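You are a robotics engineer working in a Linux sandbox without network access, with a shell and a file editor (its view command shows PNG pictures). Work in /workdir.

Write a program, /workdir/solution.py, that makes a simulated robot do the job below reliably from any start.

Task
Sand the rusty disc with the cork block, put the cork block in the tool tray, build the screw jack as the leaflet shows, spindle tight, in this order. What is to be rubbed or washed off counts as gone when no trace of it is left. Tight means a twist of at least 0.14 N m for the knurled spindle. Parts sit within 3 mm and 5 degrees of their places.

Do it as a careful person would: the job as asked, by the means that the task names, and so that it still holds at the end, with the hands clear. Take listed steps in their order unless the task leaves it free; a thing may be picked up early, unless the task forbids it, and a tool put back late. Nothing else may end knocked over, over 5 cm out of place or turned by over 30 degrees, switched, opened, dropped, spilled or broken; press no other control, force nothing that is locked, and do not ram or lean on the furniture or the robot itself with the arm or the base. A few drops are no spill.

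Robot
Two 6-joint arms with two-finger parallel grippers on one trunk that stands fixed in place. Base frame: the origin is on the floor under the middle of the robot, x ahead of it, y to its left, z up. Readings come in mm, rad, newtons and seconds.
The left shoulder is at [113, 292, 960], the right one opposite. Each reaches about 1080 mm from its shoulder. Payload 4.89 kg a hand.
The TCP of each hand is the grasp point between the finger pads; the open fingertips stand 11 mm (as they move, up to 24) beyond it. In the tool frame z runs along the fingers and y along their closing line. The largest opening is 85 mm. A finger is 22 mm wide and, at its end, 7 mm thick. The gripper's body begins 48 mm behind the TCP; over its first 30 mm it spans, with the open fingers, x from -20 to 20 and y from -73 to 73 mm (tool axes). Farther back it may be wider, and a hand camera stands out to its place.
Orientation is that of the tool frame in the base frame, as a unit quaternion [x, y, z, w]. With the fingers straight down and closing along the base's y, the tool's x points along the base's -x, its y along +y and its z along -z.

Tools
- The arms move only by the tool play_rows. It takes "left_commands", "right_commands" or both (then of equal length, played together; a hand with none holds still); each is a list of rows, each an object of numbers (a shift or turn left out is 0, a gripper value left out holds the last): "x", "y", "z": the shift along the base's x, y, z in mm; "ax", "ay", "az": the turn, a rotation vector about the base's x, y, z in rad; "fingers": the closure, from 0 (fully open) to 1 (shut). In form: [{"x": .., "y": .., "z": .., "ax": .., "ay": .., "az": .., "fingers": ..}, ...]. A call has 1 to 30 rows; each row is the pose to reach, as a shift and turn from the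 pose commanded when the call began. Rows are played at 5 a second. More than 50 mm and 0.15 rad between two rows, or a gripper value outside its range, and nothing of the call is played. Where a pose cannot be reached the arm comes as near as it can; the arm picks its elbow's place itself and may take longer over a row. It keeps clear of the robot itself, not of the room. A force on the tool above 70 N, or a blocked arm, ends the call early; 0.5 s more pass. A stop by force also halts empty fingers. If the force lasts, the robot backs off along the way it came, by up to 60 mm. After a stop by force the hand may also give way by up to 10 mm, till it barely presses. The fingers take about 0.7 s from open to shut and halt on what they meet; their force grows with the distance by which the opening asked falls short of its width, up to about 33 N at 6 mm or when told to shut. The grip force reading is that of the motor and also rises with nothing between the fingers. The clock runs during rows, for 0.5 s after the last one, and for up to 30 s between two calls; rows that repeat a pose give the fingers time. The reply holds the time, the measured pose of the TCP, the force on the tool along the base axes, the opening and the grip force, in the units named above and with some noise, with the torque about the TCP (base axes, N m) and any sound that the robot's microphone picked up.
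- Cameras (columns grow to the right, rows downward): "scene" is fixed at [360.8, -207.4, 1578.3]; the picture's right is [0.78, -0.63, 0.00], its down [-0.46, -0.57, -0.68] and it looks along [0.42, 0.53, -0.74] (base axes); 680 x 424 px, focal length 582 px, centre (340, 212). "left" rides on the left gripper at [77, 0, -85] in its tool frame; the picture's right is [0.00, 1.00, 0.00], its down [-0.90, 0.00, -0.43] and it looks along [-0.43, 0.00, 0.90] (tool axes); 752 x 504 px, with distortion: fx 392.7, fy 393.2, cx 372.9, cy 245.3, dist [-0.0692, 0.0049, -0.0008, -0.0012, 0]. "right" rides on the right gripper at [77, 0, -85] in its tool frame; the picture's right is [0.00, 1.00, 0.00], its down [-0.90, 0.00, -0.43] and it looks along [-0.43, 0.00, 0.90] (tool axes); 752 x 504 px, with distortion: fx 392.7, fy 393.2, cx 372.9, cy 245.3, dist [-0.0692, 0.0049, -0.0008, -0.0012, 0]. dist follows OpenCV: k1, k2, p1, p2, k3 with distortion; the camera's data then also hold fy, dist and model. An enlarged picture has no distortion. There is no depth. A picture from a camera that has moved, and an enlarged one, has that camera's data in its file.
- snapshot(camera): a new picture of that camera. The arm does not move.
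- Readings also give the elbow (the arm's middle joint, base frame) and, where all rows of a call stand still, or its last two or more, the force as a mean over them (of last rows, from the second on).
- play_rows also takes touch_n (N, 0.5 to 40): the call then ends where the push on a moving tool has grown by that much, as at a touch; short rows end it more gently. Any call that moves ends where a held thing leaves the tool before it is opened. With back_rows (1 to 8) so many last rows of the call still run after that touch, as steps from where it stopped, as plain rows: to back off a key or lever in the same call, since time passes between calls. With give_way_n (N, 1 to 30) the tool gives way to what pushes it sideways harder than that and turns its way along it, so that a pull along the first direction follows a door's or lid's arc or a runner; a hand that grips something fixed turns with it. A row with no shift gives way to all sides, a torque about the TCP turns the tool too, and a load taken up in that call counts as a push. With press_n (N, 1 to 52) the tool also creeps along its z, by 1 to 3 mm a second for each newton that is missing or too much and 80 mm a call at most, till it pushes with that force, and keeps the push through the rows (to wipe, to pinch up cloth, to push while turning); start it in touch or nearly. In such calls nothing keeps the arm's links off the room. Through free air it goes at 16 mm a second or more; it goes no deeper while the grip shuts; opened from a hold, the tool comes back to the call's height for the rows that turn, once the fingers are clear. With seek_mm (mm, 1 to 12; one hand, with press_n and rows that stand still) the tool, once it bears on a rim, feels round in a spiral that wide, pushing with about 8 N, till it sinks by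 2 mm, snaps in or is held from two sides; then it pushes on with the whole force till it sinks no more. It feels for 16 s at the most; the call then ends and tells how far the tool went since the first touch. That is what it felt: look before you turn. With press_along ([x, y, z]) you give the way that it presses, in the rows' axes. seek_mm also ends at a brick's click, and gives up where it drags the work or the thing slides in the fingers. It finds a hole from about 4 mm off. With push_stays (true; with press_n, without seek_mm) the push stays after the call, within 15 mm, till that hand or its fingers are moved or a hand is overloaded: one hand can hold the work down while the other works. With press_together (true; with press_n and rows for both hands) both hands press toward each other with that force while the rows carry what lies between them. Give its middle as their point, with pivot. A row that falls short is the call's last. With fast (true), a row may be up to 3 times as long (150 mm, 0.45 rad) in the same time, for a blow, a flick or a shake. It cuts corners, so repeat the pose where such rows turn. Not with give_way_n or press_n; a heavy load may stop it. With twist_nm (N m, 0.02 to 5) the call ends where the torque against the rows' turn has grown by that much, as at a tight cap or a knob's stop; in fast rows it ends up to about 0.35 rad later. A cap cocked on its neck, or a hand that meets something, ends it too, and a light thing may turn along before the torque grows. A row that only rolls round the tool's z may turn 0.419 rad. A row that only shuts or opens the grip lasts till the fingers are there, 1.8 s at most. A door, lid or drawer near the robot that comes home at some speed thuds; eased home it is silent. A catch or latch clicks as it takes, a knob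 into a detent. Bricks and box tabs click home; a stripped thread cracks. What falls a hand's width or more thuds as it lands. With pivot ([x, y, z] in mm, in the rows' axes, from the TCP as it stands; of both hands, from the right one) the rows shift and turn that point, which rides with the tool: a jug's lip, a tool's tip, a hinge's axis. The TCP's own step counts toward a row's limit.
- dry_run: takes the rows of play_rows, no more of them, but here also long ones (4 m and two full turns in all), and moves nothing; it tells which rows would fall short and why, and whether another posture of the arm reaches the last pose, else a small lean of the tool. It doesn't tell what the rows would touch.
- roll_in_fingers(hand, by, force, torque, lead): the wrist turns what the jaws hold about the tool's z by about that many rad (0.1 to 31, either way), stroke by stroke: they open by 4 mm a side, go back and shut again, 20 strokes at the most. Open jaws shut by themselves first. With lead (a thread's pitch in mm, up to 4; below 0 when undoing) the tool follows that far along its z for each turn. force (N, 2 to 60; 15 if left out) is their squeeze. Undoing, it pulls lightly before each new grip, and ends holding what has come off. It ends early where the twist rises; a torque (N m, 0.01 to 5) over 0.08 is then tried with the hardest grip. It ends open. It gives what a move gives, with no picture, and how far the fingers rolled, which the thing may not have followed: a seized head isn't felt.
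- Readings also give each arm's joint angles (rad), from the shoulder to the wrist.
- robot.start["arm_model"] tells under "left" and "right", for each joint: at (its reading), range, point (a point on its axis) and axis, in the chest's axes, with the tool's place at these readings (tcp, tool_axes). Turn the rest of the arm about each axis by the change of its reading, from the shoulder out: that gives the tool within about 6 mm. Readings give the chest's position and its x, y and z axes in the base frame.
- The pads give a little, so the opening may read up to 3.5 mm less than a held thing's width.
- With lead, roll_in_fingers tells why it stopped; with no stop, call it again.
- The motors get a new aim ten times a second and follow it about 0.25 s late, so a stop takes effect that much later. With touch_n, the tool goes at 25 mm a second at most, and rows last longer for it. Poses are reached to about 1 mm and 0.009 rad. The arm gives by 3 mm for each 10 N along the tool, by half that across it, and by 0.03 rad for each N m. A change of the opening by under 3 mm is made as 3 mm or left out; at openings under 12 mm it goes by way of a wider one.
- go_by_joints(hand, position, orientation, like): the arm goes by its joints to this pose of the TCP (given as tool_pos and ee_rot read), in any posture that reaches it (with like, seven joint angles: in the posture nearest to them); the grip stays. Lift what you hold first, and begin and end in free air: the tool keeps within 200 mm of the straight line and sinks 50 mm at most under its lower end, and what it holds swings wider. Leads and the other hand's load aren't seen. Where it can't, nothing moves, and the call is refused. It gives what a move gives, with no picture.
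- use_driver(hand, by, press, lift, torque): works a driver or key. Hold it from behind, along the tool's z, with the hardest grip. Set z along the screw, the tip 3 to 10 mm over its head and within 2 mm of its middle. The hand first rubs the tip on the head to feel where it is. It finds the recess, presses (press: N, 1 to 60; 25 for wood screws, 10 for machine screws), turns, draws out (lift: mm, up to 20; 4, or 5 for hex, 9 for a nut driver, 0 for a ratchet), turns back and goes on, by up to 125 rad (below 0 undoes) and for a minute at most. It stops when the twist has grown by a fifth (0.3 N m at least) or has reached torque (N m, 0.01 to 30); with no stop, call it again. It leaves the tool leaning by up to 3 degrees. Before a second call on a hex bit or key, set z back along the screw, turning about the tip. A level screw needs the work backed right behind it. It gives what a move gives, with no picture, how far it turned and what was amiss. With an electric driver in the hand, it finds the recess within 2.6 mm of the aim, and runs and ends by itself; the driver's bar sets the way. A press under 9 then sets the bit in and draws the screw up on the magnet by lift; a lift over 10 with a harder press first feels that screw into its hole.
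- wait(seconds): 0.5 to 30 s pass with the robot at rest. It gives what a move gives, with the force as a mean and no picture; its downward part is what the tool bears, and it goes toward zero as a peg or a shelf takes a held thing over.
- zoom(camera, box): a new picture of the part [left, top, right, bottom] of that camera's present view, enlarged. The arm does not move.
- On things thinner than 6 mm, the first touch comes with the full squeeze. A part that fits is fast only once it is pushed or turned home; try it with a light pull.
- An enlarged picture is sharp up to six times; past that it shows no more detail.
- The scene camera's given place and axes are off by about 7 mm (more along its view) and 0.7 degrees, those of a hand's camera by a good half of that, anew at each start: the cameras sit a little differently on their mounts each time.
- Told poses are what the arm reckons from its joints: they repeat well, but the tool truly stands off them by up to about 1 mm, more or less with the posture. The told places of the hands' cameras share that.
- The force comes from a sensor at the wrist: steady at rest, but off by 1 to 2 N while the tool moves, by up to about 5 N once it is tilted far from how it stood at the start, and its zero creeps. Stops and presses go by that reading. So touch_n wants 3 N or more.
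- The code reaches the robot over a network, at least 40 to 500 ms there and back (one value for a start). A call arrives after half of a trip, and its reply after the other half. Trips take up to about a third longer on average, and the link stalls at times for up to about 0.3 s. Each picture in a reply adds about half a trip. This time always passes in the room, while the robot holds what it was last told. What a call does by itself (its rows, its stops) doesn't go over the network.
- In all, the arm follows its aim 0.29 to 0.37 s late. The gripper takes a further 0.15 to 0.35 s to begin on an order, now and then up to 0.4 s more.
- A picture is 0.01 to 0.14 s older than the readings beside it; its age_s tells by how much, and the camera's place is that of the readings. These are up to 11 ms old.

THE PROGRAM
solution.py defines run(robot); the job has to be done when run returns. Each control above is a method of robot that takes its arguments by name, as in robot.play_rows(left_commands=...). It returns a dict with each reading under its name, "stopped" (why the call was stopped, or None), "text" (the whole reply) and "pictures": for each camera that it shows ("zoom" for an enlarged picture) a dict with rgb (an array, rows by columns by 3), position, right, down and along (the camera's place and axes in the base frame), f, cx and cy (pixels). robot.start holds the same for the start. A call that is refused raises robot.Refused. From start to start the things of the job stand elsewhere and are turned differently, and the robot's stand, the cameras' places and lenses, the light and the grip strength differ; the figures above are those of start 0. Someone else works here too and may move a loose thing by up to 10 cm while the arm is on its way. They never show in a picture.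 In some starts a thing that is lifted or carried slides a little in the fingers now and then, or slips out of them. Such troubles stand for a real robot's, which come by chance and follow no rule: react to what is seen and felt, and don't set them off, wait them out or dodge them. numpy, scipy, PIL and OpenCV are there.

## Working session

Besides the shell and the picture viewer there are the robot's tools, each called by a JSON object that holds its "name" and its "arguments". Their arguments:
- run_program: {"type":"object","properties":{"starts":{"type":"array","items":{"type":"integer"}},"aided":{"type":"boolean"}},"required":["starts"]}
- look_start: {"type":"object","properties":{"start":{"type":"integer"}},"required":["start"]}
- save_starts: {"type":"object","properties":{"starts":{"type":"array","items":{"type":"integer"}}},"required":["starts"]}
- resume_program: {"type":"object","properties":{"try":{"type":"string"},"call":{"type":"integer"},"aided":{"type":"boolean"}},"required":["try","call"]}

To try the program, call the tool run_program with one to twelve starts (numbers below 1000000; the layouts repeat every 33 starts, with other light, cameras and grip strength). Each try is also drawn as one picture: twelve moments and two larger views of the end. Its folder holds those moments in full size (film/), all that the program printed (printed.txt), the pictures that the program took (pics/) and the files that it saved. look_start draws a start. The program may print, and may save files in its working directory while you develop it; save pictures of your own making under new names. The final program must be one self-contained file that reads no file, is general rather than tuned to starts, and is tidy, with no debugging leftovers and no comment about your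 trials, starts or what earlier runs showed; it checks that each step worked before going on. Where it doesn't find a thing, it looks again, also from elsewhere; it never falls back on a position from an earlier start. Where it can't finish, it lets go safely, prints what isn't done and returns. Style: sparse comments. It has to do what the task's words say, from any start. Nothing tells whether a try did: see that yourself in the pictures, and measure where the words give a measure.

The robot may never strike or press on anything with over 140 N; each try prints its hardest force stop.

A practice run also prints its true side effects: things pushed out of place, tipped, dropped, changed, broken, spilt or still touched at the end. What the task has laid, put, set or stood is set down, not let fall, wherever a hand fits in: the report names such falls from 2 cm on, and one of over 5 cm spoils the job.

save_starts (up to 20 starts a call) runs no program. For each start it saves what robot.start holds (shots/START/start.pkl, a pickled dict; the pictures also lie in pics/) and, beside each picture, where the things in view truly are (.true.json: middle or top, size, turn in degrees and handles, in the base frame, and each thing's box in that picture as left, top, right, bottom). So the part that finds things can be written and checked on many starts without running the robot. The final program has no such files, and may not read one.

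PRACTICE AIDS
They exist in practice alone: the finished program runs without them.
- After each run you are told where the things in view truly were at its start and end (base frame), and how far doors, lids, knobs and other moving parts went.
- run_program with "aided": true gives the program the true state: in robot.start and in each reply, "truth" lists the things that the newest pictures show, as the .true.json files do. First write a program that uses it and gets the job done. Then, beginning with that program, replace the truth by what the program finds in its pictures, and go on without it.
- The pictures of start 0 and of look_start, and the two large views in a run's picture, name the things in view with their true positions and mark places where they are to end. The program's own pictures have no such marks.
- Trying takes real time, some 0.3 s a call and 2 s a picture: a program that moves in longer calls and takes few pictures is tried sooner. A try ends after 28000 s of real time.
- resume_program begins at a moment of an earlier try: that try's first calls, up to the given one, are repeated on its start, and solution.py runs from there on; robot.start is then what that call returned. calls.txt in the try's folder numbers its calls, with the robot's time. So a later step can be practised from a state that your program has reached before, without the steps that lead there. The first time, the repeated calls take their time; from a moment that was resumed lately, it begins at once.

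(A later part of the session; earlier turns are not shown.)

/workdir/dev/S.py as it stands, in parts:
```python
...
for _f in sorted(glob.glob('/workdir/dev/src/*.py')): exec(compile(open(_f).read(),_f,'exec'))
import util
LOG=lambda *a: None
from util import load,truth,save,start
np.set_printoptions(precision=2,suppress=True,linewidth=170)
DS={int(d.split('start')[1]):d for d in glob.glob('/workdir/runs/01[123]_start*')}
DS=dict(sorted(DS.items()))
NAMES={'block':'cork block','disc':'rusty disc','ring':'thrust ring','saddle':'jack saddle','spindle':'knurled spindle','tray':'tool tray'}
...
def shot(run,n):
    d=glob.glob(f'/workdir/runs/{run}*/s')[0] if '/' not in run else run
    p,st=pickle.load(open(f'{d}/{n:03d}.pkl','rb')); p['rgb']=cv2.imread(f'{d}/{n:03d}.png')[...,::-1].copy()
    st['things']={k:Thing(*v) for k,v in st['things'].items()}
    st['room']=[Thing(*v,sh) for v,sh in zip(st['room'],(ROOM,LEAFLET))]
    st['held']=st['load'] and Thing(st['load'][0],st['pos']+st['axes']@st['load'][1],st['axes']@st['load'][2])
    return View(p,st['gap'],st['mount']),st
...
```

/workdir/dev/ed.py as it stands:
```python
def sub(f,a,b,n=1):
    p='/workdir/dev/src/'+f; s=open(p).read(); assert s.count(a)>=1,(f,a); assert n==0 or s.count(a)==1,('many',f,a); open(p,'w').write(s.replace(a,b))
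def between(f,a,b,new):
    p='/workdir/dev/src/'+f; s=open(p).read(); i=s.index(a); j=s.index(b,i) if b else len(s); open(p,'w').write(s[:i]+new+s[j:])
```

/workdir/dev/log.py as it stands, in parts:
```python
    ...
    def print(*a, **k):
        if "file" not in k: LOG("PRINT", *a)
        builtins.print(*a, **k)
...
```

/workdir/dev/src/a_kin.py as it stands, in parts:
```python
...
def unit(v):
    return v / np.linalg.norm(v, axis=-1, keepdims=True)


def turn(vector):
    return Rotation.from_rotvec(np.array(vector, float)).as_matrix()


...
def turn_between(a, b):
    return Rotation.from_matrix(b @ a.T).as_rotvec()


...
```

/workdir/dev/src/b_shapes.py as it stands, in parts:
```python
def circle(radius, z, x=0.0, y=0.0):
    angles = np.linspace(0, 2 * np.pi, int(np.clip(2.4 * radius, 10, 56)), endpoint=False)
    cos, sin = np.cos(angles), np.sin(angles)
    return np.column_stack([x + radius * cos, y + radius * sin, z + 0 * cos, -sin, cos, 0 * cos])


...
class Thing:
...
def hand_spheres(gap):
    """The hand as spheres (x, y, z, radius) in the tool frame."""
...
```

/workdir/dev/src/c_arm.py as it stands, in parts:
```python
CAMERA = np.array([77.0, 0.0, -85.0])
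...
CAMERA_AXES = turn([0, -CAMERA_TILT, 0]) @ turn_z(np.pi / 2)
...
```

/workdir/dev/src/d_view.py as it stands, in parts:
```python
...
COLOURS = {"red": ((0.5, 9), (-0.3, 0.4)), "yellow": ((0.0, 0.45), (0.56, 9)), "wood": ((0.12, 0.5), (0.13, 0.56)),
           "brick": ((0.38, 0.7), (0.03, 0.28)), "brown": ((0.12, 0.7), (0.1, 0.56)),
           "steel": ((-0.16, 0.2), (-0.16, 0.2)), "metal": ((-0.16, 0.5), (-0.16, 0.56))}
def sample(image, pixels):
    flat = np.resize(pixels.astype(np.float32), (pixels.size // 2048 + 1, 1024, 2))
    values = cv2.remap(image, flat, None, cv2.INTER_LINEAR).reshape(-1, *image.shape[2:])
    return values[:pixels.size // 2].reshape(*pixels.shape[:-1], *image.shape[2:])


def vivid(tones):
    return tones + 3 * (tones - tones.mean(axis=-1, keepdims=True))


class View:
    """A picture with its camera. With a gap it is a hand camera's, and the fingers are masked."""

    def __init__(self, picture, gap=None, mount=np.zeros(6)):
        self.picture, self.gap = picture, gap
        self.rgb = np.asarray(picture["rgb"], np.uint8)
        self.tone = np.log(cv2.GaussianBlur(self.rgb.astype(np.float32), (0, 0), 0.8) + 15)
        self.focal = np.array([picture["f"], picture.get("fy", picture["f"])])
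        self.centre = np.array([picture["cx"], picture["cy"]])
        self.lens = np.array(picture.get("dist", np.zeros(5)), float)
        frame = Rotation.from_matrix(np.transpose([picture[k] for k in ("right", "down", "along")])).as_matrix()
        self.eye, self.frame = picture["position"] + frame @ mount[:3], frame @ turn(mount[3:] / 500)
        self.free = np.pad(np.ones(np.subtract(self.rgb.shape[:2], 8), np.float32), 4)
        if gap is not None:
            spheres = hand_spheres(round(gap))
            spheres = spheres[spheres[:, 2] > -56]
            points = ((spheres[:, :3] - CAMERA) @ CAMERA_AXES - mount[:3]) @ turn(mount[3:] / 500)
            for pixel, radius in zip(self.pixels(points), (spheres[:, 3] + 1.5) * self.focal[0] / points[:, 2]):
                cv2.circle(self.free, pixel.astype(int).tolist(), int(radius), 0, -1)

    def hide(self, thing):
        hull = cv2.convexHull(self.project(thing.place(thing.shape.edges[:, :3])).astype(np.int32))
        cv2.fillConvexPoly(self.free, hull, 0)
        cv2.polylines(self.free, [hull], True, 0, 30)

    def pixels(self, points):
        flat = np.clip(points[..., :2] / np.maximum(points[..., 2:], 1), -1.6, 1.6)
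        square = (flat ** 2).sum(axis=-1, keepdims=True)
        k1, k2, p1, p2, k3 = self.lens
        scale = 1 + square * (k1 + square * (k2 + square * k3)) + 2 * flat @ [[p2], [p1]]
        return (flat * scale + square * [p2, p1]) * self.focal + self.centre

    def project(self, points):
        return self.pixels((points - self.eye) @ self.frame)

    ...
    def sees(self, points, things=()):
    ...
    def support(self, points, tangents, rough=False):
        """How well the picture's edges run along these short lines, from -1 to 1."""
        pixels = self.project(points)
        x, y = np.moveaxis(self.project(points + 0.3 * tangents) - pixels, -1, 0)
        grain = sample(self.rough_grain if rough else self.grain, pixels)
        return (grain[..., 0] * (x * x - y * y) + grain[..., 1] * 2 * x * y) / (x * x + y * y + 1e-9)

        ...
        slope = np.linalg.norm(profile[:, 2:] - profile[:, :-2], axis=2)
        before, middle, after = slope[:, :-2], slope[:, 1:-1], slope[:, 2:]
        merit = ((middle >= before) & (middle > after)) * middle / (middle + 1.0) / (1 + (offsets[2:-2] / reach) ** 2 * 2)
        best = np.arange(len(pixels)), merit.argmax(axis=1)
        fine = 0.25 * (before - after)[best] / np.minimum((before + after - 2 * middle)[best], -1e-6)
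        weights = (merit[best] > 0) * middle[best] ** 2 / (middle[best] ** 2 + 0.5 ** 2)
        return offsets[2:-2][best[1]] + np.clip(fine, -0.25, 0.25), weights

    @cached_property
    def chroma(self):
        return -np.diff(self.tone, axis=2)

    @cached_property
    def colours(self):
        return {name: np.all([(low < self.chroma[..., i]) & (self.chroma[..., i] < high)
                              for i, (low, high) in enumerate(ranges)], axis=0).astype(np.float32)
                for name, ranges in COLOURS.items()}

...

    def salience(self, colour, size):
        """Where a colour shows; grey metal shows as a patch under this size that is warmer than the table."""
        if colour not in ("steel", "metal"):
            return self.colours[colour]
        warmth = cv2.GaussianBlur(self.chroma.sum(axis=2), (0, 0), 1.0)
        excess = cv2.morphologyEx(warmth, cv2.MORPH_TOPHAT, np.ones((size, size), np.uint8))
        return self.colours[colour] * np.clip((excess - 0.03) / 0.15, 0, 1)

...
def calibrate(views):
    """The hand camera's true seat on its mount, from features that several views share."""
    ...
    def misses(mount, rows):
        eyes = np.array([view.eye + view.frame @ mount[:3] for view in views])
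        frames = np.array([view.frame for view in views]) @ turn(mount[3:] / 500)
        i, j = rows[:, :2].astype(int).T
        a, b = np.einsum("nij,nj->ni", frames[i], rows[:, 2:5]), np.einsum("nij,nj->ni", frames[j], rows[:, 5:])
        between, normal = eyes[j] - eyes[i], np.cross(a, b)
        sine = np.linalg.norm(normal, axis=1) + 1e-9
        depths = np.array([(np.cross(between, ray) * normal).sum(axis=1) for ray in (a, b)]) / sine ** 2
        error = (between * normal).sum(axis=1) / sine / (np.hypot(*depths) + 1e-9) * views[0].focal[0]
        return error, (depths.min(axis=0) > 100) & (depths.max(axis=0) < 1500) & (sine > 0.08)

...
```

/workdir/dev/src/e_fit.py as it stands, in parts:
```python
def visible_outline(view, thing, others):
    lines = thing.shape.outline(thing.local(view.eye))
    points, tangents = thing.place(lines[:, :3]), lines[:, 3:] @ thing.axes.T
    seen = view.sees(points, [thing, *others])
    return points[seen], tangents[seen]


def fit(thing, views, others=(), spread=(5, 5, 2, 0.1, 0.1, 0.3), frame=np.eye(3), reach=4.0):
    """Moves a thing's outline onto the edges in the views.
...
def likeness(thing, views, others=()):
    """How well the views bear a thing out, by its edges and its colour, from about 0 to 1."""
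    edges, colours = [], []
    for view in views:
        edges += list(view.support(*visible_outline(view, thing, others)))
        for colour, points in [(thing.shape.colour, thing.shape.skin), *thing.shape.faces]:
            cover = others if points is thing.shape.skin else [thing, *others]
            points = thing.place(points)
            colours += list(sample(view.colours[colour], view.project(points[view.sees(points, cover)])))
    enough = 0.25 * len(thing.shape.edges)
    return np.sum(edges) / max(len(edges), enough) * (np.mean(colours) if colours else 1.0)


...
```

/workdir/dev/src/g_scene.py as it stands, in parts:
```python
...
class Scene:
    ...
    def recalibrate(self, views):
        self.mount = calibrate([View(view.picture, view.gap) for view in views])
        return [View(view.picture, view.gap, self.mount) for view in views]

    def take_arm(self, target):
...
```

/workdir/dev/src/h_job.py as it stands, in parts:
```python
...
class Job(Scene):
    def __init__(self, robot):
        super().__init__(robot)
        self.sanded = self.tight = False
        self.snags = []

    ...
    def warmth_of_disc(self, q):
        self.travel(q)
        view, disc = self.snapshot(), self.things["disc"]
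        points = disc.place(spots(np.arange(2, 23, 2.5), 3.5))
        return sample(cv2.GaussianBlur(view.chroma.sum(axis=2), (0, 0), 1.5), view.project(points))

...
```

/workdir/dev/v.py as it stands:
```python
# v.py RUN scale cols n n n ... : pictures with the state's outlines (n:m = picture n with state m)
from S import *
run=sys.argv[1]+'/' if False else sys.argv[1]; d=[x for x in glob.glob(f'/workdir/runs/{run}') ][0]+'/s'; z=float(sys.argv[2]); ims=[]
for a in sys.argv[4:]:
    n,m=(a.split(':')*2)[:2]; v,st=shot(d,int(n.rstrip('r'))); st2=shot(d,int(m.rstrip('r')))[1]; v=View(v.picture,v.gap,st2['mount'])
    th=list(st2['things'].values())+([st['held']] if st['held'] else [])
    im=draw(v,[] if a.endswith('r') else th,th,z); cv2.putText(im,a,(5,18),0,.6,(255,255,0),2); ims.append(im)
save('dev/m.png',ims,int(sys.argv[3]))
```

```bash
cd /workdir/dev && python3 - <<'E'
from ed import *
between('d_view.py','    def __init__(self, picture, gap=None, mount','    def hide(', '''    def __init__(self, picture, gap=None, mount=np.zeros(6)):
        self.gap, self.rgb = gap, np.asarray(picture["rgb"], np.uint8)
        self.tone = np.log(cv2.GaussianBlur(self.rgb.astype(np.float32), (0, 0), 0.8) + 15)
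        self.focal = np.array([picture["f"], picture.get("fy", picture["f"])])
        self.centre = np.array([picture["cx"], picture["cy"]])
        self.lens = np.array(picture.get("dist", np.zeros(5)), float)
        frame = np.transpose([picture[key] for key in ("right", "down", "along")])
        self.told = np.array(picture["position"]), Rotation.from_matrix(frame).as_matrix()
        self.set_mount(mount)

    def mounted(self, mount):
        eye, frame = self.told
        return eye + frame @ mount[:3], frame @ turn(mount[3:] / 500)

    def set_mount(self, mount):
        self.eye, self.frame = self.mounted(mount)
        self.free = np.pad(np.ones(np.subtract(self.rgb.shape[:2], 8), np.float32), 4)
        if self.gap is not None:
            spheres = hand_spheres(round(self.gap))
            spheres = spheres[spheres[:, 2] > -56]
            points = ((spheres[:, :3] - CAMERA) @ CAMERA_AXES - mount[:3]) @ turn(mount[3:] / 500)
            for pixel, radius in zip(self.pixels(points), (spheres[:, 3] + 1.5) * self.focal[0] / points[:, 2]):
                cv2.circle(self.free, pixel.astype(int).tolist(), int(radius), 0, -1)

''')
between('d_view.py','''    @cached_property
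    def chroma(''','''    @cached_property
    def grain(''','')
sub('d_view.py','''def vivid(tones):''','''def coloured(tones, colour):
    chroma, (low, high) = -np.diff(tones), np.transpose(COLOURS[colour])
    return ((low < chroma) & (chroma < high)).all(axis=-1).astype(np.float32)


def vivid(tones):''')
between('d_view.py','''    def salience(''','''    @cached_property
    def features''','''    def warmth(self, blur):
        return cv2.GaussianBlur(self.tone[..., 0] - self.tone[..., 2], (0, 0), blur)

    def salience(self, colour, size):
        """Where a colour shows; grey metal shows as a patch under this size that is warmer than the table."""
        mask = coloured(self.tone, colour)
        if colour not in ("steel", "metal"):
            return mask
        excess = cv2.morphologyEx(self.warmth(1.0), cv2.MORPH_TOPHAT, np.ones((size, size), np.uint8))
        return mask * np.clip((excess - 0.03) / 0.15, 0, 1)

''')
sub('d_view.py','''        eyes = np.array([view.eye + view.frame @ mount[:3] for view in views])
        frames = np.array([view.frame for view in views]) @ turn(mount[3:] / 500)
''','''        eyes, frames = map(np.array, zip(*[view.mounted(mount) for view in views]))
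''')
sub('e_fit.py','''list(sample(view.colours[colour], view.project(points[view.sees(points, cover)])))''','''list(coloured(sample(view.tone, view.project(points[view.sees(points, cover)])), colour))''')
sub('g_scene.py','''        self.mount = calibrate([View(view.picture, view.gap) for view in views])
        return [View(view.picture, view.gap, self.mount) for view in views]
''','''        self.mount = calibrate(views)
        for view in views:
            view.set_mount(self.mount)
        return views
''')
sub('h_job.py','sample(cv2.GaussianBlur(view.chroma.sum(axis=2), (0, 0), 1.5), view.project(points))','sample(view.warmth(1.5), view.project(points))')
s=open('S.py').read()
s=s.replace("import util\n","import util\n_vi=View.__init__\ndef _vi2(self,p,*a,**k):\n    _vi(self,p,*a,**k); self.picture=p\nView.__init__=_vi2\n")
open('S.py','w').write(s)
E
cat > t19.py <<'E'
from S import *
import re
def conv(thing,v,axes):
    for reach in (3,1.5):
        thing=fit(thing,[v],reach=reach,spread=(4,0.3,4,0.01,0.15,0.01),frame=axes)
    return thing
out={}
for d in sorted(glob.glob('/workdir/runs/01[67]_start*')):
    log=open(d+'/log.txt').read().split('\n'); ref=None
    for l in log:
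        if ' pick ' in l: ref=None
        m=re.match(r'\[(\d+)\] inhand (\w+)',l)
        if not m: continue
        v,st=shot(d+'/s',int(m[1])); ax=st['axes']; tool=lambda t: Thing(t.name,(t.position-st['pos'])@ax,ax.T@t.axes)
        if ref is None:
            exp=tool(st['held']); t=conv(st['held'],v,ax); ref=tool(t); a,b=ref,exp; tag='ref '
        else:
            t=conv(Thing(m[2],st['pos']+ax@ref.position,ax@ref.axes),v,ax); a,b=tool(t),ref; tag='diff'
        ray=unit(b.position-CAMERA); dp=a.position-b.position
        e=v.support(*visible_outline(v,t,[]))
        out.setdefault((m[2],tag),[]).append(f"{d[-11:].replace('_start','/')}:{m[1]} s{likeness(t,[v]):.2f} e{e.mean():.2f} n{len(e)} ray{dp@ray:+.1f} perp{dp@np.cross(ray,[0,1,0]):+.1f} y{dp[1]:+.1f} r{np.degrees(turn_between(b.axes,a.axes))[1]:+.1f}")
for k in sorted(out):
    print(k)
    o=out[k][:24]
    for i in range(0,len(o),2): print('  ',' | '.join(o[i:i+2]))
E
cd ..; python3 dev/t19.py
```

```text
('block', 'diff')
   /016/0:63 s0.89 e0.89 n39 ray+0.2 perp-0.0 y-0.2 r+0.3 | /016/0:76 s0.85 e0.85 n38 ray-1.1 perp+1.2 y-0.4 r-0.5
   /016/0:88 s0.83 e0.83 n38 ray-1.5 perp+1.2 y-0.1 r-0.5 | /016/1:35 s0.88 e0.88 n39 ray-0.0 perp-0.1 y-0.1 r-0.2
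   /016/1:48 s0.87 e0.87 n38 ray-2.6 perp+2.2 y-0.2 r-1.4 | /016/1:60 s0.86 e0.86 n38 ray-3.6 perp+4.0 y+0.1 r-2.6
   016/13:43 s0.73 e0.78 n32 ray-0.2 perp+0.1 y+0.1 r-0.4 | 016/13:56 s0.77 e0.82 n32 ray-1.5 perp+2.0 y-0.0 r-0.5
   016/13:68 s0.68 e0.73 n32 ray+0.3 perp-1.0 y+0.2 r+2.3 | 016/13:125 s0.69 e0.80 n32 ray+0.0 perp+0.2 y-0.0 r-0.0
   /016/2:38 s0.84 e0.84 n39 ray+0.2 perp-0.3 y-0.1 r+0.2 | /016/2:51 s0.83 e0.83 n40 ray-0.9 perp+0.6 y-0.1 r-1.4
   /016/2:63 s0.87 e0.87 n39 ray-2.0 perp+1.2 y-0.2 r-2.3 | /016/3:42 s0.88 e0.88 n38 ray+0.0 perp-0.0 y+0.1 r+0.4
   /016/3:55 s0.88 e0.88 n38 ray-1.3 perp+0.6 y-0.1 r-1.3 | /016/3:67 s0.85 e0.85 n40 ray-2.3 perp+0.7 y-0.0 r-2.8
   /016/8:42 s0.93 e0.93 n42 ray+2.8 perp-1.4 y+0.2 r+2.0 | /016/8:55 s0.96 e0.96 n37 ray-3.3 perp+0.6 y-0.0 r+0.8
   /016/8:67 s0.77 e0.77 n46 ray-7.0 perp+1.4 y-0.1 r+2.5 | 017/13:43 s0.74 e0.79 n32 ray-0.2 perp-0.0 y+0.2 r-0.2
   017/13:56 s0.77 e0.82 n32 ray-1.0 perp+1.5 y+0.3 r-0.6 | 017/13:68 s0.70 e0.75 n32 ray-2.1 perp+2.0 y+0.4 r-0.6
   017/16:38 s0.83 e0.83 n38 ray+0.3 perp-0.1 y-0.1 r+0.1 | 017/16:51 s0.85 e0.85 n38 ray-1.9 perp+1.3 y+0.1 r-1.1
('block', 'ref ')
   /016/0:61 s0.88 e0.88 n38 ray+1.5 perp-0.4 y+0.2 r-1.4 | /016/1:33 s0.90 e0.90 n39 ray+1.2 perp-0.2 y+0.0 r-1.4
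   016/13:41 s0.78 e0.83 n32 ray+1.7 perp+0.1 y+0.0 r-1.5 | 016/13:123 s0.74 e0.84 n32 ray+3.7 perp-2.6 y+0.1 r+3.0
   /016/2:36 s0.84 e0.84 n39 ray+0.0 perp-0.2 y+0.1 r-1.9 | /016/3:40 s0.84 e0.84 n39 ray-0.2 perp-0.0 y+0.0 r-1.8
   /016/8:40 s0.98 e0.98 n39 ray+0.5 perp+0.2 y+0.3 r-1.5 | 017/13:41 s0.80 e0.85 n32 ray+1.3 perp-0.3 y-0.1 r-1.4
   017/16:36 s0.80 e0.80 n38 ray+2.3 perp-1.0 y-0.2 r+0.7 | 017/21:39 s0.88 e0.88 n38 ray+1.0 perp+0.2 y+0.0 r-1.8
   017/24:37 s0.90 e0.90 n39 ray+1.9 perp+0.2 y-0.0 r-1.8 | 017/25:37 s0.91 e0.91 n39 ray+0.9 perp-0.0 y-0.0 r-1.7
   017/26:37 s0.84 e0.84 n39 ray+0.9 perp-0.4 y+0.1 r-1.7 | 017/28:36 s0.82 e0.82 n38 ray+0.3 perp+0.1 y+0.2 r-1.9
   017/29:36 s0.82 e0.82 n38 ray+1.3 perp-0.4 y-0.1 r-1.9 | 017/30:36 s0.64 e0.87 n25 ray-2.3 perp+1.6 y+0.0 r-3.4
('disc', 'diff')
   /016/0:197 s0.79 e0.79 n46 ray+0.0 perp+0.3 y-0.0 r-0.1 | /016/1:192 s0.77 e0.77 n46 ray+0.6 perp-0.1 y-0.1 r-0.5
   /016/2:173 s0.63 e0.63 n45 ray-0.4 perp+0.4 y-0.1 r+0.6 | /016/3:201 s0.76 e0.76 n46 ray+0.3 perp+0.2 y-0.1 r-0.1
   /016/8:202 s0.74 e0.74 n48 ray+0.7 perp+0.1 y-0.1 r-0.3 | 017/13:200 s0.61 e0.61 n45 ray-1.2 perp+0.2 y+0.1 r+0.6
   017/16:190 s0.82 e0.82 n44 ray+0.4 perp-0.1 y-0.0 r-0.8 | 017/16:214 s0.67 e0.67 n43 ray-0.9 perp+0.2 y-0.2 r+1.1
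   017/16:223 s0.78 e0.78 n43 ray-1.7 perp+0.2 y+0.1 r-0.6 | 017/16:247 s0.67 e0.67 n46 ray+0.7 perp-0.3 y-0.2 r-0.6
   017/21:227 s0.78 e0.78 n45 ray+0.1 perp-0.0 y+0.4 r-0.2 | 017/24:172 s0.78 e0.78 n48 ray+2.3 perp-0.5 y-0.2 r-1.1
   017/25:207 s0.79 e0.79 n46 ray+1.0 perp-0.7 y+0.1 r-0.0 | 017/25:231 s0.84 e0.84 n50 ray-0.1 perp+0.0 y-0.2 r-2.4
   017/25:256 s0.69 e0.69 n46 ray-0.7 perp+0.1 y+0.1 r+0.9 | 017/25:265 s0.69 e0.69 n46 ray-1.3 perp-0.1 y+0.1 r+2.8
   017/25:274 s0.73 e0.73 n45 ray-1.6 perp+0.2 y+0.0 r+4.2 | 017/25:283 s0.76 e0.76 n46 ray-1.1 perp+0.1 y+0.1 r+3.9
   017/26:173 s0.77 e0.77 n44 ray+0.7 perp-0.0 y-0.3 r-0.3 | 017/26:197 s0.68 e0.68 n44 ray-0.3 perp+0.2 y+0.1 r+0.3
   017/28:174 s0.74 e0.74 n46 ray+0.6 perp-0.2 y+0.0 r-0.3 | 017/28:183 s0.70 e0.70 n43 ray-1.3 perp-0.0 y+0.2 r+0.8
   017/28:192 s0.73 e0.73 n46 ray+0.6 perp-0.3 y+0.1 r-2.3 | 017/28:201 s0.76 e0.76 n45 ray+1.0 perp-0.5 y+0.0 r-2.8
('disc', 'ref ')
   /016/0:195 s0.83 e0.83 n46 ray+2.4 perp-0.1 y-0.2 r-1.1 | /016/1:190 s0.79 e0.79 n46 ray+1.5 perp+0.0 y+0.4 r-1.7
   /016/2:171 s0.74 e0.74 n46 ray+0.6 perp-0.2 y+0.0 r-0.4 | /016/3:199 s0.84 e0.84 n45 ray+1.9 perp+0.3 y+0.0 r-1.9
   /016/8:200 s0.80 e0.80 n48 ray+1.7 perp-0.6 y-0.3 r-2.2 | 017/13:198 s0.76 e0.76 n46 ray+1.9 perp-0.2 y+0.0 r-0.9
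   017/16:188 s0.70 e0.70 n44 ray+1.5 perp+0.0 y-0.5 r-0.5 | 017/16:212 s0.81 e0.81 n45 ray+0.6 perp-0.3 y-0.4 r-1.1
   017/16:245 s0.80 e0.80 n45 ray+0.4 perp+0.0 y-0.1 r-0.1 | 017/21:225 s0.72 e0.72 n46 ray+1.9 perp-0.2 y-0.0 r-1.7
   017/24:170 s0.74 e0.74 n47 ray+1.4 perp+0.0 y-0.1 r-1.0 | 017/25:205 s0.77 e0.77 n46 ray-1.5 perp+1.3 y-0.1 r-0.4
   017/25:229 s0.86 e0.86 n50 ray+1.3 perp-0.4 y+0.3 r-3.5 | 017/25:254 s0.74 e0.74 n46 ray-1.4 perp-0.3 y-0.3 r+2.3
   017/26:171 s0.75 e0.75 n44 ray+1.4 perp+0.3 y+0.6 r-1.3 | 017/26:195 s0.75 e0.75 n43 ray-1.1 perp+0.1 y+0.3 r+0.2
   017/28:172 s0.72 e0.72 n45 ray+1.2 perp-0.1 y-0.3 r-1.5 | 017/29:173 s0.82 e0.82 n47 ray+2.3 perp+0.2 y-0.3 r-1.9
('ring', 'diff')
   /016/0:149 s0.88 e0.88 n60 ray+1.5 perp-0.1 y+0.0 r-0.7 | /016/1:144 s0.88 e0.88 n60 ray-0.0 perp+0.2 y-0.1 r-0.4
   /016/2:124 s0.89 e0.89 n57 ray-0.4 perp+0.2 y-0.0 r-0.1 | /016/3:152 s0.87 e0.87 n59 ray-0.3 perp+0.5 y+0.0 r-0.4
   /016/8:153 s0.87 e0.87 n59 ray+0.6 perp-0.3 y-0.2 r-0.2 | 017/13:152 s0.87 e0.87 n60 ray+1.1 perp+0.1 y-0.3 r-0.1
   017/16:142 s0.87 e0.87 n57 ray+1.1 perp-0.0 y-0.1 r+0.1 | 017/21:178 s0.88 e0.88 n60 ray+0.5 perp+0.2 y-0.1 r+0.1
   017/24:124 s0.87 e0.87 n59 ray+0.2 perp+0.1 y-0.1 r+0.3 | 017/25:124 s0.83 e0.83 n59 ray+0.2 perp+0.1 y-0.2 r+0.3
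   017/26:125 s0.87 e0.87 n59 ray-0.3 perp-0.1 y+0.3 r-0.4 | 017/28:125 s0.89 e0.89 n60 ray-0.0 perp+0.1 y+0.2 r+0.2
   017/29:125 s0.91 e0.91 n56 ray-0.8 perp-0.1 y+0.4 r-0.2
('ring', 'ref ')
   /016/0:147 s0.87 e0.87 n60 ray-0.4 perp+0.2 y-0.1 r-0.9 | /016/1:142 s0.89 e0.89 n59 ray+0.4 perp-0.4 y+0.3 r-1.3
   /016/2:122 s0.84 e0.84 n57 ray+0.7 perp+0.1 y-0.4 r-0.6 | /016/3:150 s0.88 e0.88 n59 ray-0.1 perp-0.0 y-0.0 r-0.8
   /016/8:151 s0.82 e0.82 n58 ray+0.5 perp+0.1 y-0.0 r-1.4 | 017/13:150 s0.83 e0.83 n60 ray-0.1 perp-0.1 y+0.2 r-0.8
   017/16:140 s0.87 e0.87 n57 ray-0.3 perp-0.3 y-0.2 r-0.9 | 017/21:176 s0.92 e0.92 n59 ray-0.5 perp-0.2 y+0.0 r-1.4
   017/24:122 s0.86 e0.86 n59 ray-0.1 perp+0.3 y-0.2 r-0.9 | 017/25:122 s0.87 e0.87 n58 ray-1.0 perp+0.0 y+0.1 r-1.5
   017/26:123 s0.83 e0.83 n59 ray+0.6 perp+0.1 y-0.2 r-0.8 | 017/28:123 s0.91 e0.91 n60 ray+0.4 perp+0.0 y-0.1 r-1.2
   017/29:123 s0.89 e0.89 n56 ray+0.6 perp+0.3 y-0.4 r-1.4
('saddle', 'diff')
   /016/0:173 s0.82 e0.82 n108 ray-0.4 perp+0.3 y+0.3 r-0.0 | /016/1:168 s0.78 e0.78 n112 ray+0.2 perp+0.3 y-0.3 r-0.0
   /016/2:148 s0.75 e0.75 n107 ray-0.3 perp-0.1 y+0.2 r+0.3 | /016/3:176 s0.75 e0.75 n106 ray+1.0 perp+0.2 y-0.2 r-0.9
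   /016/8:177 s0.70 e0.77 n134 ray+0.5 perp-0.4 y+0.0 r+0.2 | 017/13:176 s0.69 e0.69 n111 ray-0.7 perp+0.3 y-0.1 r+0.2
   017/16:166 s0.82 e0.82 n103 ray-0.2 perp+0.2 y+0.1 r+0.3 | 017/21:202 s0.75 e0.75 n108 ray-0.1 perp+0.3 y+0.0 r-0.2
   017/24:148 s0.87 e0.87 n107 ray+0.4 perp-0.1 y+0.4 r-0.4 | 017/25:149 s0.81 e0.81 n104 ray-0.3 perp-0.1 y-0.1 r+0.1
   017/26:149 s0.68 e0.68 n110 ray+0.4 perp+0.2 y+0.0 r-0.4 | 017/28:149 s0.85 e0.85 n109 ray+0.0 perp-0.2 y-0.0 r+0.2
   017/29:150 s0.74 e0.74 n111 ray+0.3 perp+0.1 y+0.1 r-0.5
('saddle', 'ref ')
   /016/0:171 s0.90 e0.90 n108 ray+1.1 perp+0.1 y-0.1 r-0.5 | /016/1:166 s0.79 e0.79 n112 ray+1.1 perp+0.3 y+0.3 r-2.2
   /016/2:146 s0.71 e0.71 n107 ray+1.9 perp+0.2 y-0.2 r-1.9 | /016/3:174 s0.74 e0.74 n105 ray+0.3 perp+0.5 y+0.0 r-1.3
   /016/8:175 s0.78 e0.78 n131 ray+0.5 perp+0.8 y-0.1 r-0.6 | 017/13:174 s0.71 e0.71 n111 ray+1.8 perp+0.0 y+0.0 r-1.5
   017/16:164 s0.88 e0.89 n103 ray+0.4 perp+0.2 y-0.5 r-0.8 | 017/21:200 s0.74 e0.74 n108 ray+1.1 perp+0.6 y-0.3 r-0.4
   017/24:146 s0.86 e0.86 n107 ray+0.1 perp+0.3 y+0.1 r-0.2 | 017/25:147 s0.88 e0.88 n104 ray+0.1 perp+0.2 y+0.1 r-0.1
   017/26:147 s0.68 e0.68 n110 ray+0.7 perp+0.2 y+0.3 r-1.5 | 017/28:147 s0.87 e0.87 n108 ray+0.6 perp+0.6 y+0.1 r+1.0
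   017/29:148 s0.75 e0.75 n110 ray+1.1 perp+0.6 y-0.1 r-1.7
('spindle', 'diff')
   /016/0:39 s0.58 e0.60 n99 ray+2.9 perp+0.9 y+0.3 r-1.8 | /016/0:113 s0.72 e0.74 n108 ray+0.4 perp+0.2 y-0.2 r+0.2
   /016/1:84 s0.74 e0.74 n96 ray-0.4 perp+0.8 y+0.1 r-0.2 | /016/1:108 s0.74 e0.74 n110 ray-2.0 perp-0.3 y+0.2 r+0.3
   /016/2:87 s0.79 e0.79 n103 ray-2.2 perp+0.3 y-0.2 r-2.4 | /016/3:92 s0.69 e0.69 n81 ray+0.1 perp+0.6 y+0.2 r-1.5
   /016/3:116 s0.66 e0.66 n90 ray+0.0 perp-0.3 y-0.1 r+0.0 | /016/8:91 s0.57 e0.57 n81 ray+0.9 perp-0.6 y+0.2 r+0.1
   /016/8:116 s0.69 e0.69 n104 ray+1.5 perp-0.2 y-0.2 r-0.1 | 017/13:92 s0.68 e0.68 n98 ray+0.2 perp+0.2 y-0.0 r+0.2
   017/13:116 s0.77 e0.77 n103 ray-0.4 perp+0.0 y+0.1 r-0.2 | 017/16:105 s0.58 e0.58 n106 ray+0.6 perp-0.5 y+0.1 r+0.4
   017/21:90 s0.66 e0.66 n95 ray+0.2 perp-0.1 y+0.2 r+0.1 | 017/21:133 s0.73 e0.73 n105 ray-1.2 perp-0.2 y+0.4 r-1.3
   017/21:142 s0.23 e0.24 n87 ray-2.4 perp+0.0 y+0.3 r+0.0 | 017/24:88 s0.67 e0.67 n107 ray+0.1 perp-0.1 y-0.1 r-0.0
   017/25:88 s0.58 e0.58 n107 ray+0.5 perp+0.4 y-0.0 r-0.5 | 017/26:88 s0.52 e0.52 n103 ray+1.0 perp-0.1 y+0.0 r-0.5
   017/28:88 s0.59 e0.59 n96 ray-0.2 perp-0.5 y-0.7 r+0.0 | 017/29:88 s0.76 e0.76 n107 ray-0.3 perp+0.0 y+0.3 r+0.0
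('spindle', 'ref ')
   /016/0:37 s0.63 e0.65 n91 ray+1.6 perp+0.3 y-0.1 r-1.5 | /016/0:111 s0.72 e0.72 n107 ray+0.8 perp+0.4 y-0.1 r+3.0
   /016/1:82 s0.81 e0.81 n95 ray+1.7 perp-0.0 y+0.1 r-0.5 | /016/1:106 s0.67 e0.67 n112 ray+2.4 perp+0.9 y-0.0 r+1.7
   /016/2:85 s0.65 e0.65 n105 ray+1.4 perp+0.3 y+0.2 r+0.8 | /016/3:90 s0.67 e0.67 n79 ray-0.2 perp-0.4 y+0.1 r-0.4
   /016/3:114 s0.68 e0.68 n88 ray+0.2 perp+0.6 y-0.2 r+2.8 | /016/8:89 s0.60 e0.60 n82 ray+1.0 perp+0.3 y-0.1 r-0.1
   /016/8:114 s0.70 e0.70 n105 ray-0.0 perp+1.2 y-0.1 r+0.8 | 017/13:90 s0.72 e0.72 n97 ray+1.4 perp+0.6 y+0.3 r-0.6
   017/13:114 s0.66 e0.66 n103 ray-0.2 perp+0.5 y+0.1 r-1.2 | 017/16:103 s0.64 e0.64 n106 ray+2.4 perp-0.4 y-0.4 r+0.4
   017/21:88 s0.69 e0.69 n94 ray+1.8 perp+0.6 y-0.3 r+0.1 | 017/21:112 s0.63 e0.63 n90 ray-0.8 perp+0.4 y-0.3 r+2.3
   017/21:131 s0.64 e0.64 n91 ray+0.7 perp+0.7 y+0.1 r+2.4 | 017/24:86 s0.64 e0.64 n107 ray+0.4 perp-0.3 y+0.1 r+0.9
   017/25:86 s0.66 e0.66 n107 ray-0.9 perp+0.1 y-0.2 r-0.0 | 017/26:86 s0.53 e0.53 n106 ray+1.3 perp-0.3 y+0.4 r+0.6
   017/28:86 s0.59 e0.59 n96 ray+0.4 perp+0.2 y+0.4 r-0.5 | 017/29:86 s0.72 e0.72 n107 ray-0.1 perp+1.0 y-0.4 r+0.7
```

```bash
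cd /workdir && for n in spindle ring saddle; do echo == $n; for r in runs/01[67]_start*; do awk -v n=$n -v r=${r#runs/} '/lower /{cur=$3; z=$0; sub(/.* z /,"",z)} /\] touch/{t=$0; sub(/.*touch /,"",t); sub(/\] \[.*/,"]",t); if(cur==n) printf "%s z%s touch %s", (o?"\n   ":r), z, t; if(cur==n) o=1} /\] seek/{t=$0; sub(/.*seek /,"",t); if(cur==n) printf " SEEK %s", t} END{if(o) print ""}' $r/log.txt; done; done | tr -s ' '
```

```text
== spindle
016_start0 z[ 0. -0.02 -1. ] touch [-0.39 0.32 -2.36]
 z[ 0.64 0.37 -0.67] touch [0.69 0.75 0.18]
016_start1 z[ 0. 0.01 -1. ] touch [ 0.07 -0.35 -1.25]
 z[ 0.51 0.51 -0.69] touch [0.62 0.22 0.45]
016_start2 z[-0.19 -0.69 -0.7 ] touch [ 0.08 -0.79 4.37] SEEK [-0.02 -0.69 1.07] [ 2.3 -0.6 -3.5]
016_start3 z[-0.01 -0.01 -1. ] touch [-0.12 0.02 -1. ]
 z[ 0.52 0.52 -0.68] touch [0.45 0.43 0.46]
016_start8 z[-0. 0. -1.] touch [ 0.29 0.01 -1.5 ]
 z[ 0.71 -0.41 -0.57] touch [ 0.29 -0.52 4.84] SEEK [ 0.19 -0.32 0.64] [ 0.3 -2.2 0.3]
017_start13 z[-0.01 -0. -1. ] touch [-0.27 0.03 -0.92]
 z[ 0.34 -0.6 -0.73] touch [-0.26 0.11 1.03]
017_start16 z[ 0.79 0.45 -0.42] touch [0.57 0.85 6.77] SEEK [2.57 1.45 0.77] [-5. 0.1 1.2]
017_start21 z[-0. -0. -1.] touch [-0.09 0.26 -0.94]
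 z[ 0.52 0.52 -0.68] touch [0.51 0.98 9.75] SEEK [2.11 1.78 4.15] [0.2 0.2 1.2]
 z[ 0.51 0.5 -0.7 ] touch [-0.01 -0.06 0.98]
017_start24 z[ 0.71 0.41 -0.57] touch [0.79 0.56 0.64]
017_start25 z[ 0.7 0.4 -0.58] touch [-0.02 0.23 0.56]
017_start26 z[ 0.79 0.46 -0.42] touch [0.65 0.95 4.66] SEEK [0.75 0.45 0.06] [-0.1 9.2 7.5]
017_start28 z[ 0.78 0.45 -0.44] touch [0.25 0.67 7.53] SEEK [2.35 0.17 1.63] [ 0.2 -1. 1.5]
017_start29 z[ 0.5 0.5 -0.7] touch [0.34 0.68 3.76] SEEK [0.04 0.28 0.86] [-1.1 2.1 2.9]
== ring
016_start0 z[-0.01 -0.01 -1. ] touch [ 0.36 0.63 -0.69]
016_start1 z[-0. -0.02 -1. ] touch [-0.09 -0.37 0.26]
016_start2 z[ 0.01 -0. -1. ] touch [0.21 0.53 0.34]
016_start3 z[ 0.01 -0.01 -1. ] touch [0.28 0.25 1.11]
016_start8 z[ 0.05 0.17 -0.98] touch [-0.24 -0.17 -0.16]
017_start13 z[-0.01 0.01 -1. ] touch [-0.22 -0.02 0.45]
017_start16 z[-0.01 -0.01 -1. ] touch [-0.1 0.18 -0.19]
017_start21 z[ 0.02 0.02 -1. ] touch [-0.11 0.26 0.62]
017_start24 z[-0.01 -0.01 -1. ] touch [ 0.09 0.16 -0.34]
017_start25 z[ 0.08 0.15 -0.99] touch [ 0.42 0.08 25.02] SEEK [-0.68 0.88 -1.28] [ 0.9 -0.8 0.6]
017_start26 z[ 0.01 -0.01 -1. ] touch [-0.08 -0.39 0.22]
017_start28 z[-0.01 -0.02 -1. ] touch [0.37 0.07 0.76]
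017_start29 z[-0. 0.02 -1. ] touch [ 0.3 -0.56 25.23] SEEK [-0.5 -0.16 -0.47] [1.2 0.6 1.1]
== saddle
016_start0 z[ 0.01 0. -1. ] touch [-0.02 0.01 -0.23]
016_start1 z[-0.04 0.02 -1. ] touch [ 0.44 -0.04 -1.08]
016_start2 z[-0.01 -0.02 -1. ] touch [ 0.62 0.49 13.6 ] SEEK [-0.18 0.29 -0.9 ] [ 0.9 -0.3 -2.3]
016_start3 z[-0.03 -0.01 -1. ] touch [ 0.43 0.07 13.85] SEEK [ 1.13 0.77 -1.05] [-1. -0.3 1.2]
016_start8 z[ 0.44 -0.26 -0.86] touch [ 0.58 0.15 13.29] SEEK [ 1.48 -0.45 -1.61] [ 0.9 -0.9 0.7]
017_start13 z[-0.01 -0.01 -1. ] touch [ 0.16 0.19 -0.18]
017_start16 z[ 0. 0.01 -1. ] touch [-0.24 -0.31 0.14]
017_start21 z[-0.01 -0. -1. ] touch [ 0.59 -0.02 6.4 ] SEEK [ 0.99 -0.32 -0.5 ] [-0.9 -0.3 0.2]
017_start24 z[ 0. 0. -1.] touch [-0.2 0.09 -0.08]
017_start25 z[-0. 0. -1.] touch [-0.26 0.1 0.33]
017_start26 z[-0.03 -0.01 -1. ] touch [ 0.24 0.08 -0.56]
017_start28 z[ 0.01 -0.01 -1. ] touch [ 0.91 -1.24 8.3 ] SEEK [ 1.51 -1.64 -4.7 ] [ 0. -1.5 0.8]
017_start29 z[-0.03 -0.01 -1. ] touch [-0.03 -0.28 13.33] SEEK [ 1.57 0.52 -1.67] [-1.1 0.4 1.1]
```

```bash
cd /workdir && python3 dev/v.py 017_start25 0.7 2 172r 190r 178r 180r; sed -n '/^\[169\]/,/^\[172\]/p' runs/017_start25/trace.txt | cut -c1-330
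```

```text
[169] play_rows {'left_commands': 4} cpu 41 522.3 [853.9, 125.2, 782.8] [-0.4, 0.2, 3.4] [-0.11, 0.06, 0.0] 49.9 
[170] play_rows {'left_commands': 5} cpu 41 524.1 [854.8, 125.7, 821.8] [0.0, 0.5, -0.4] [-0.08, 0.01, -0.02] 32.9 ['stopped in row 5 (left hand): the held thing left the tool; the commanded pose is now the measured one']
[170] PRINT Trying again: the disc slipped out of the fingers
[171] play_rows {'left_commands': 21} cpu 41 529.7 [827.6, 126.3, 981.5] [-0.5, -0.2, 0.1] [0.03, -0.1, -0.02] 85.2 
[172] snapshot {'camera': 'left'} cpu 41 
```

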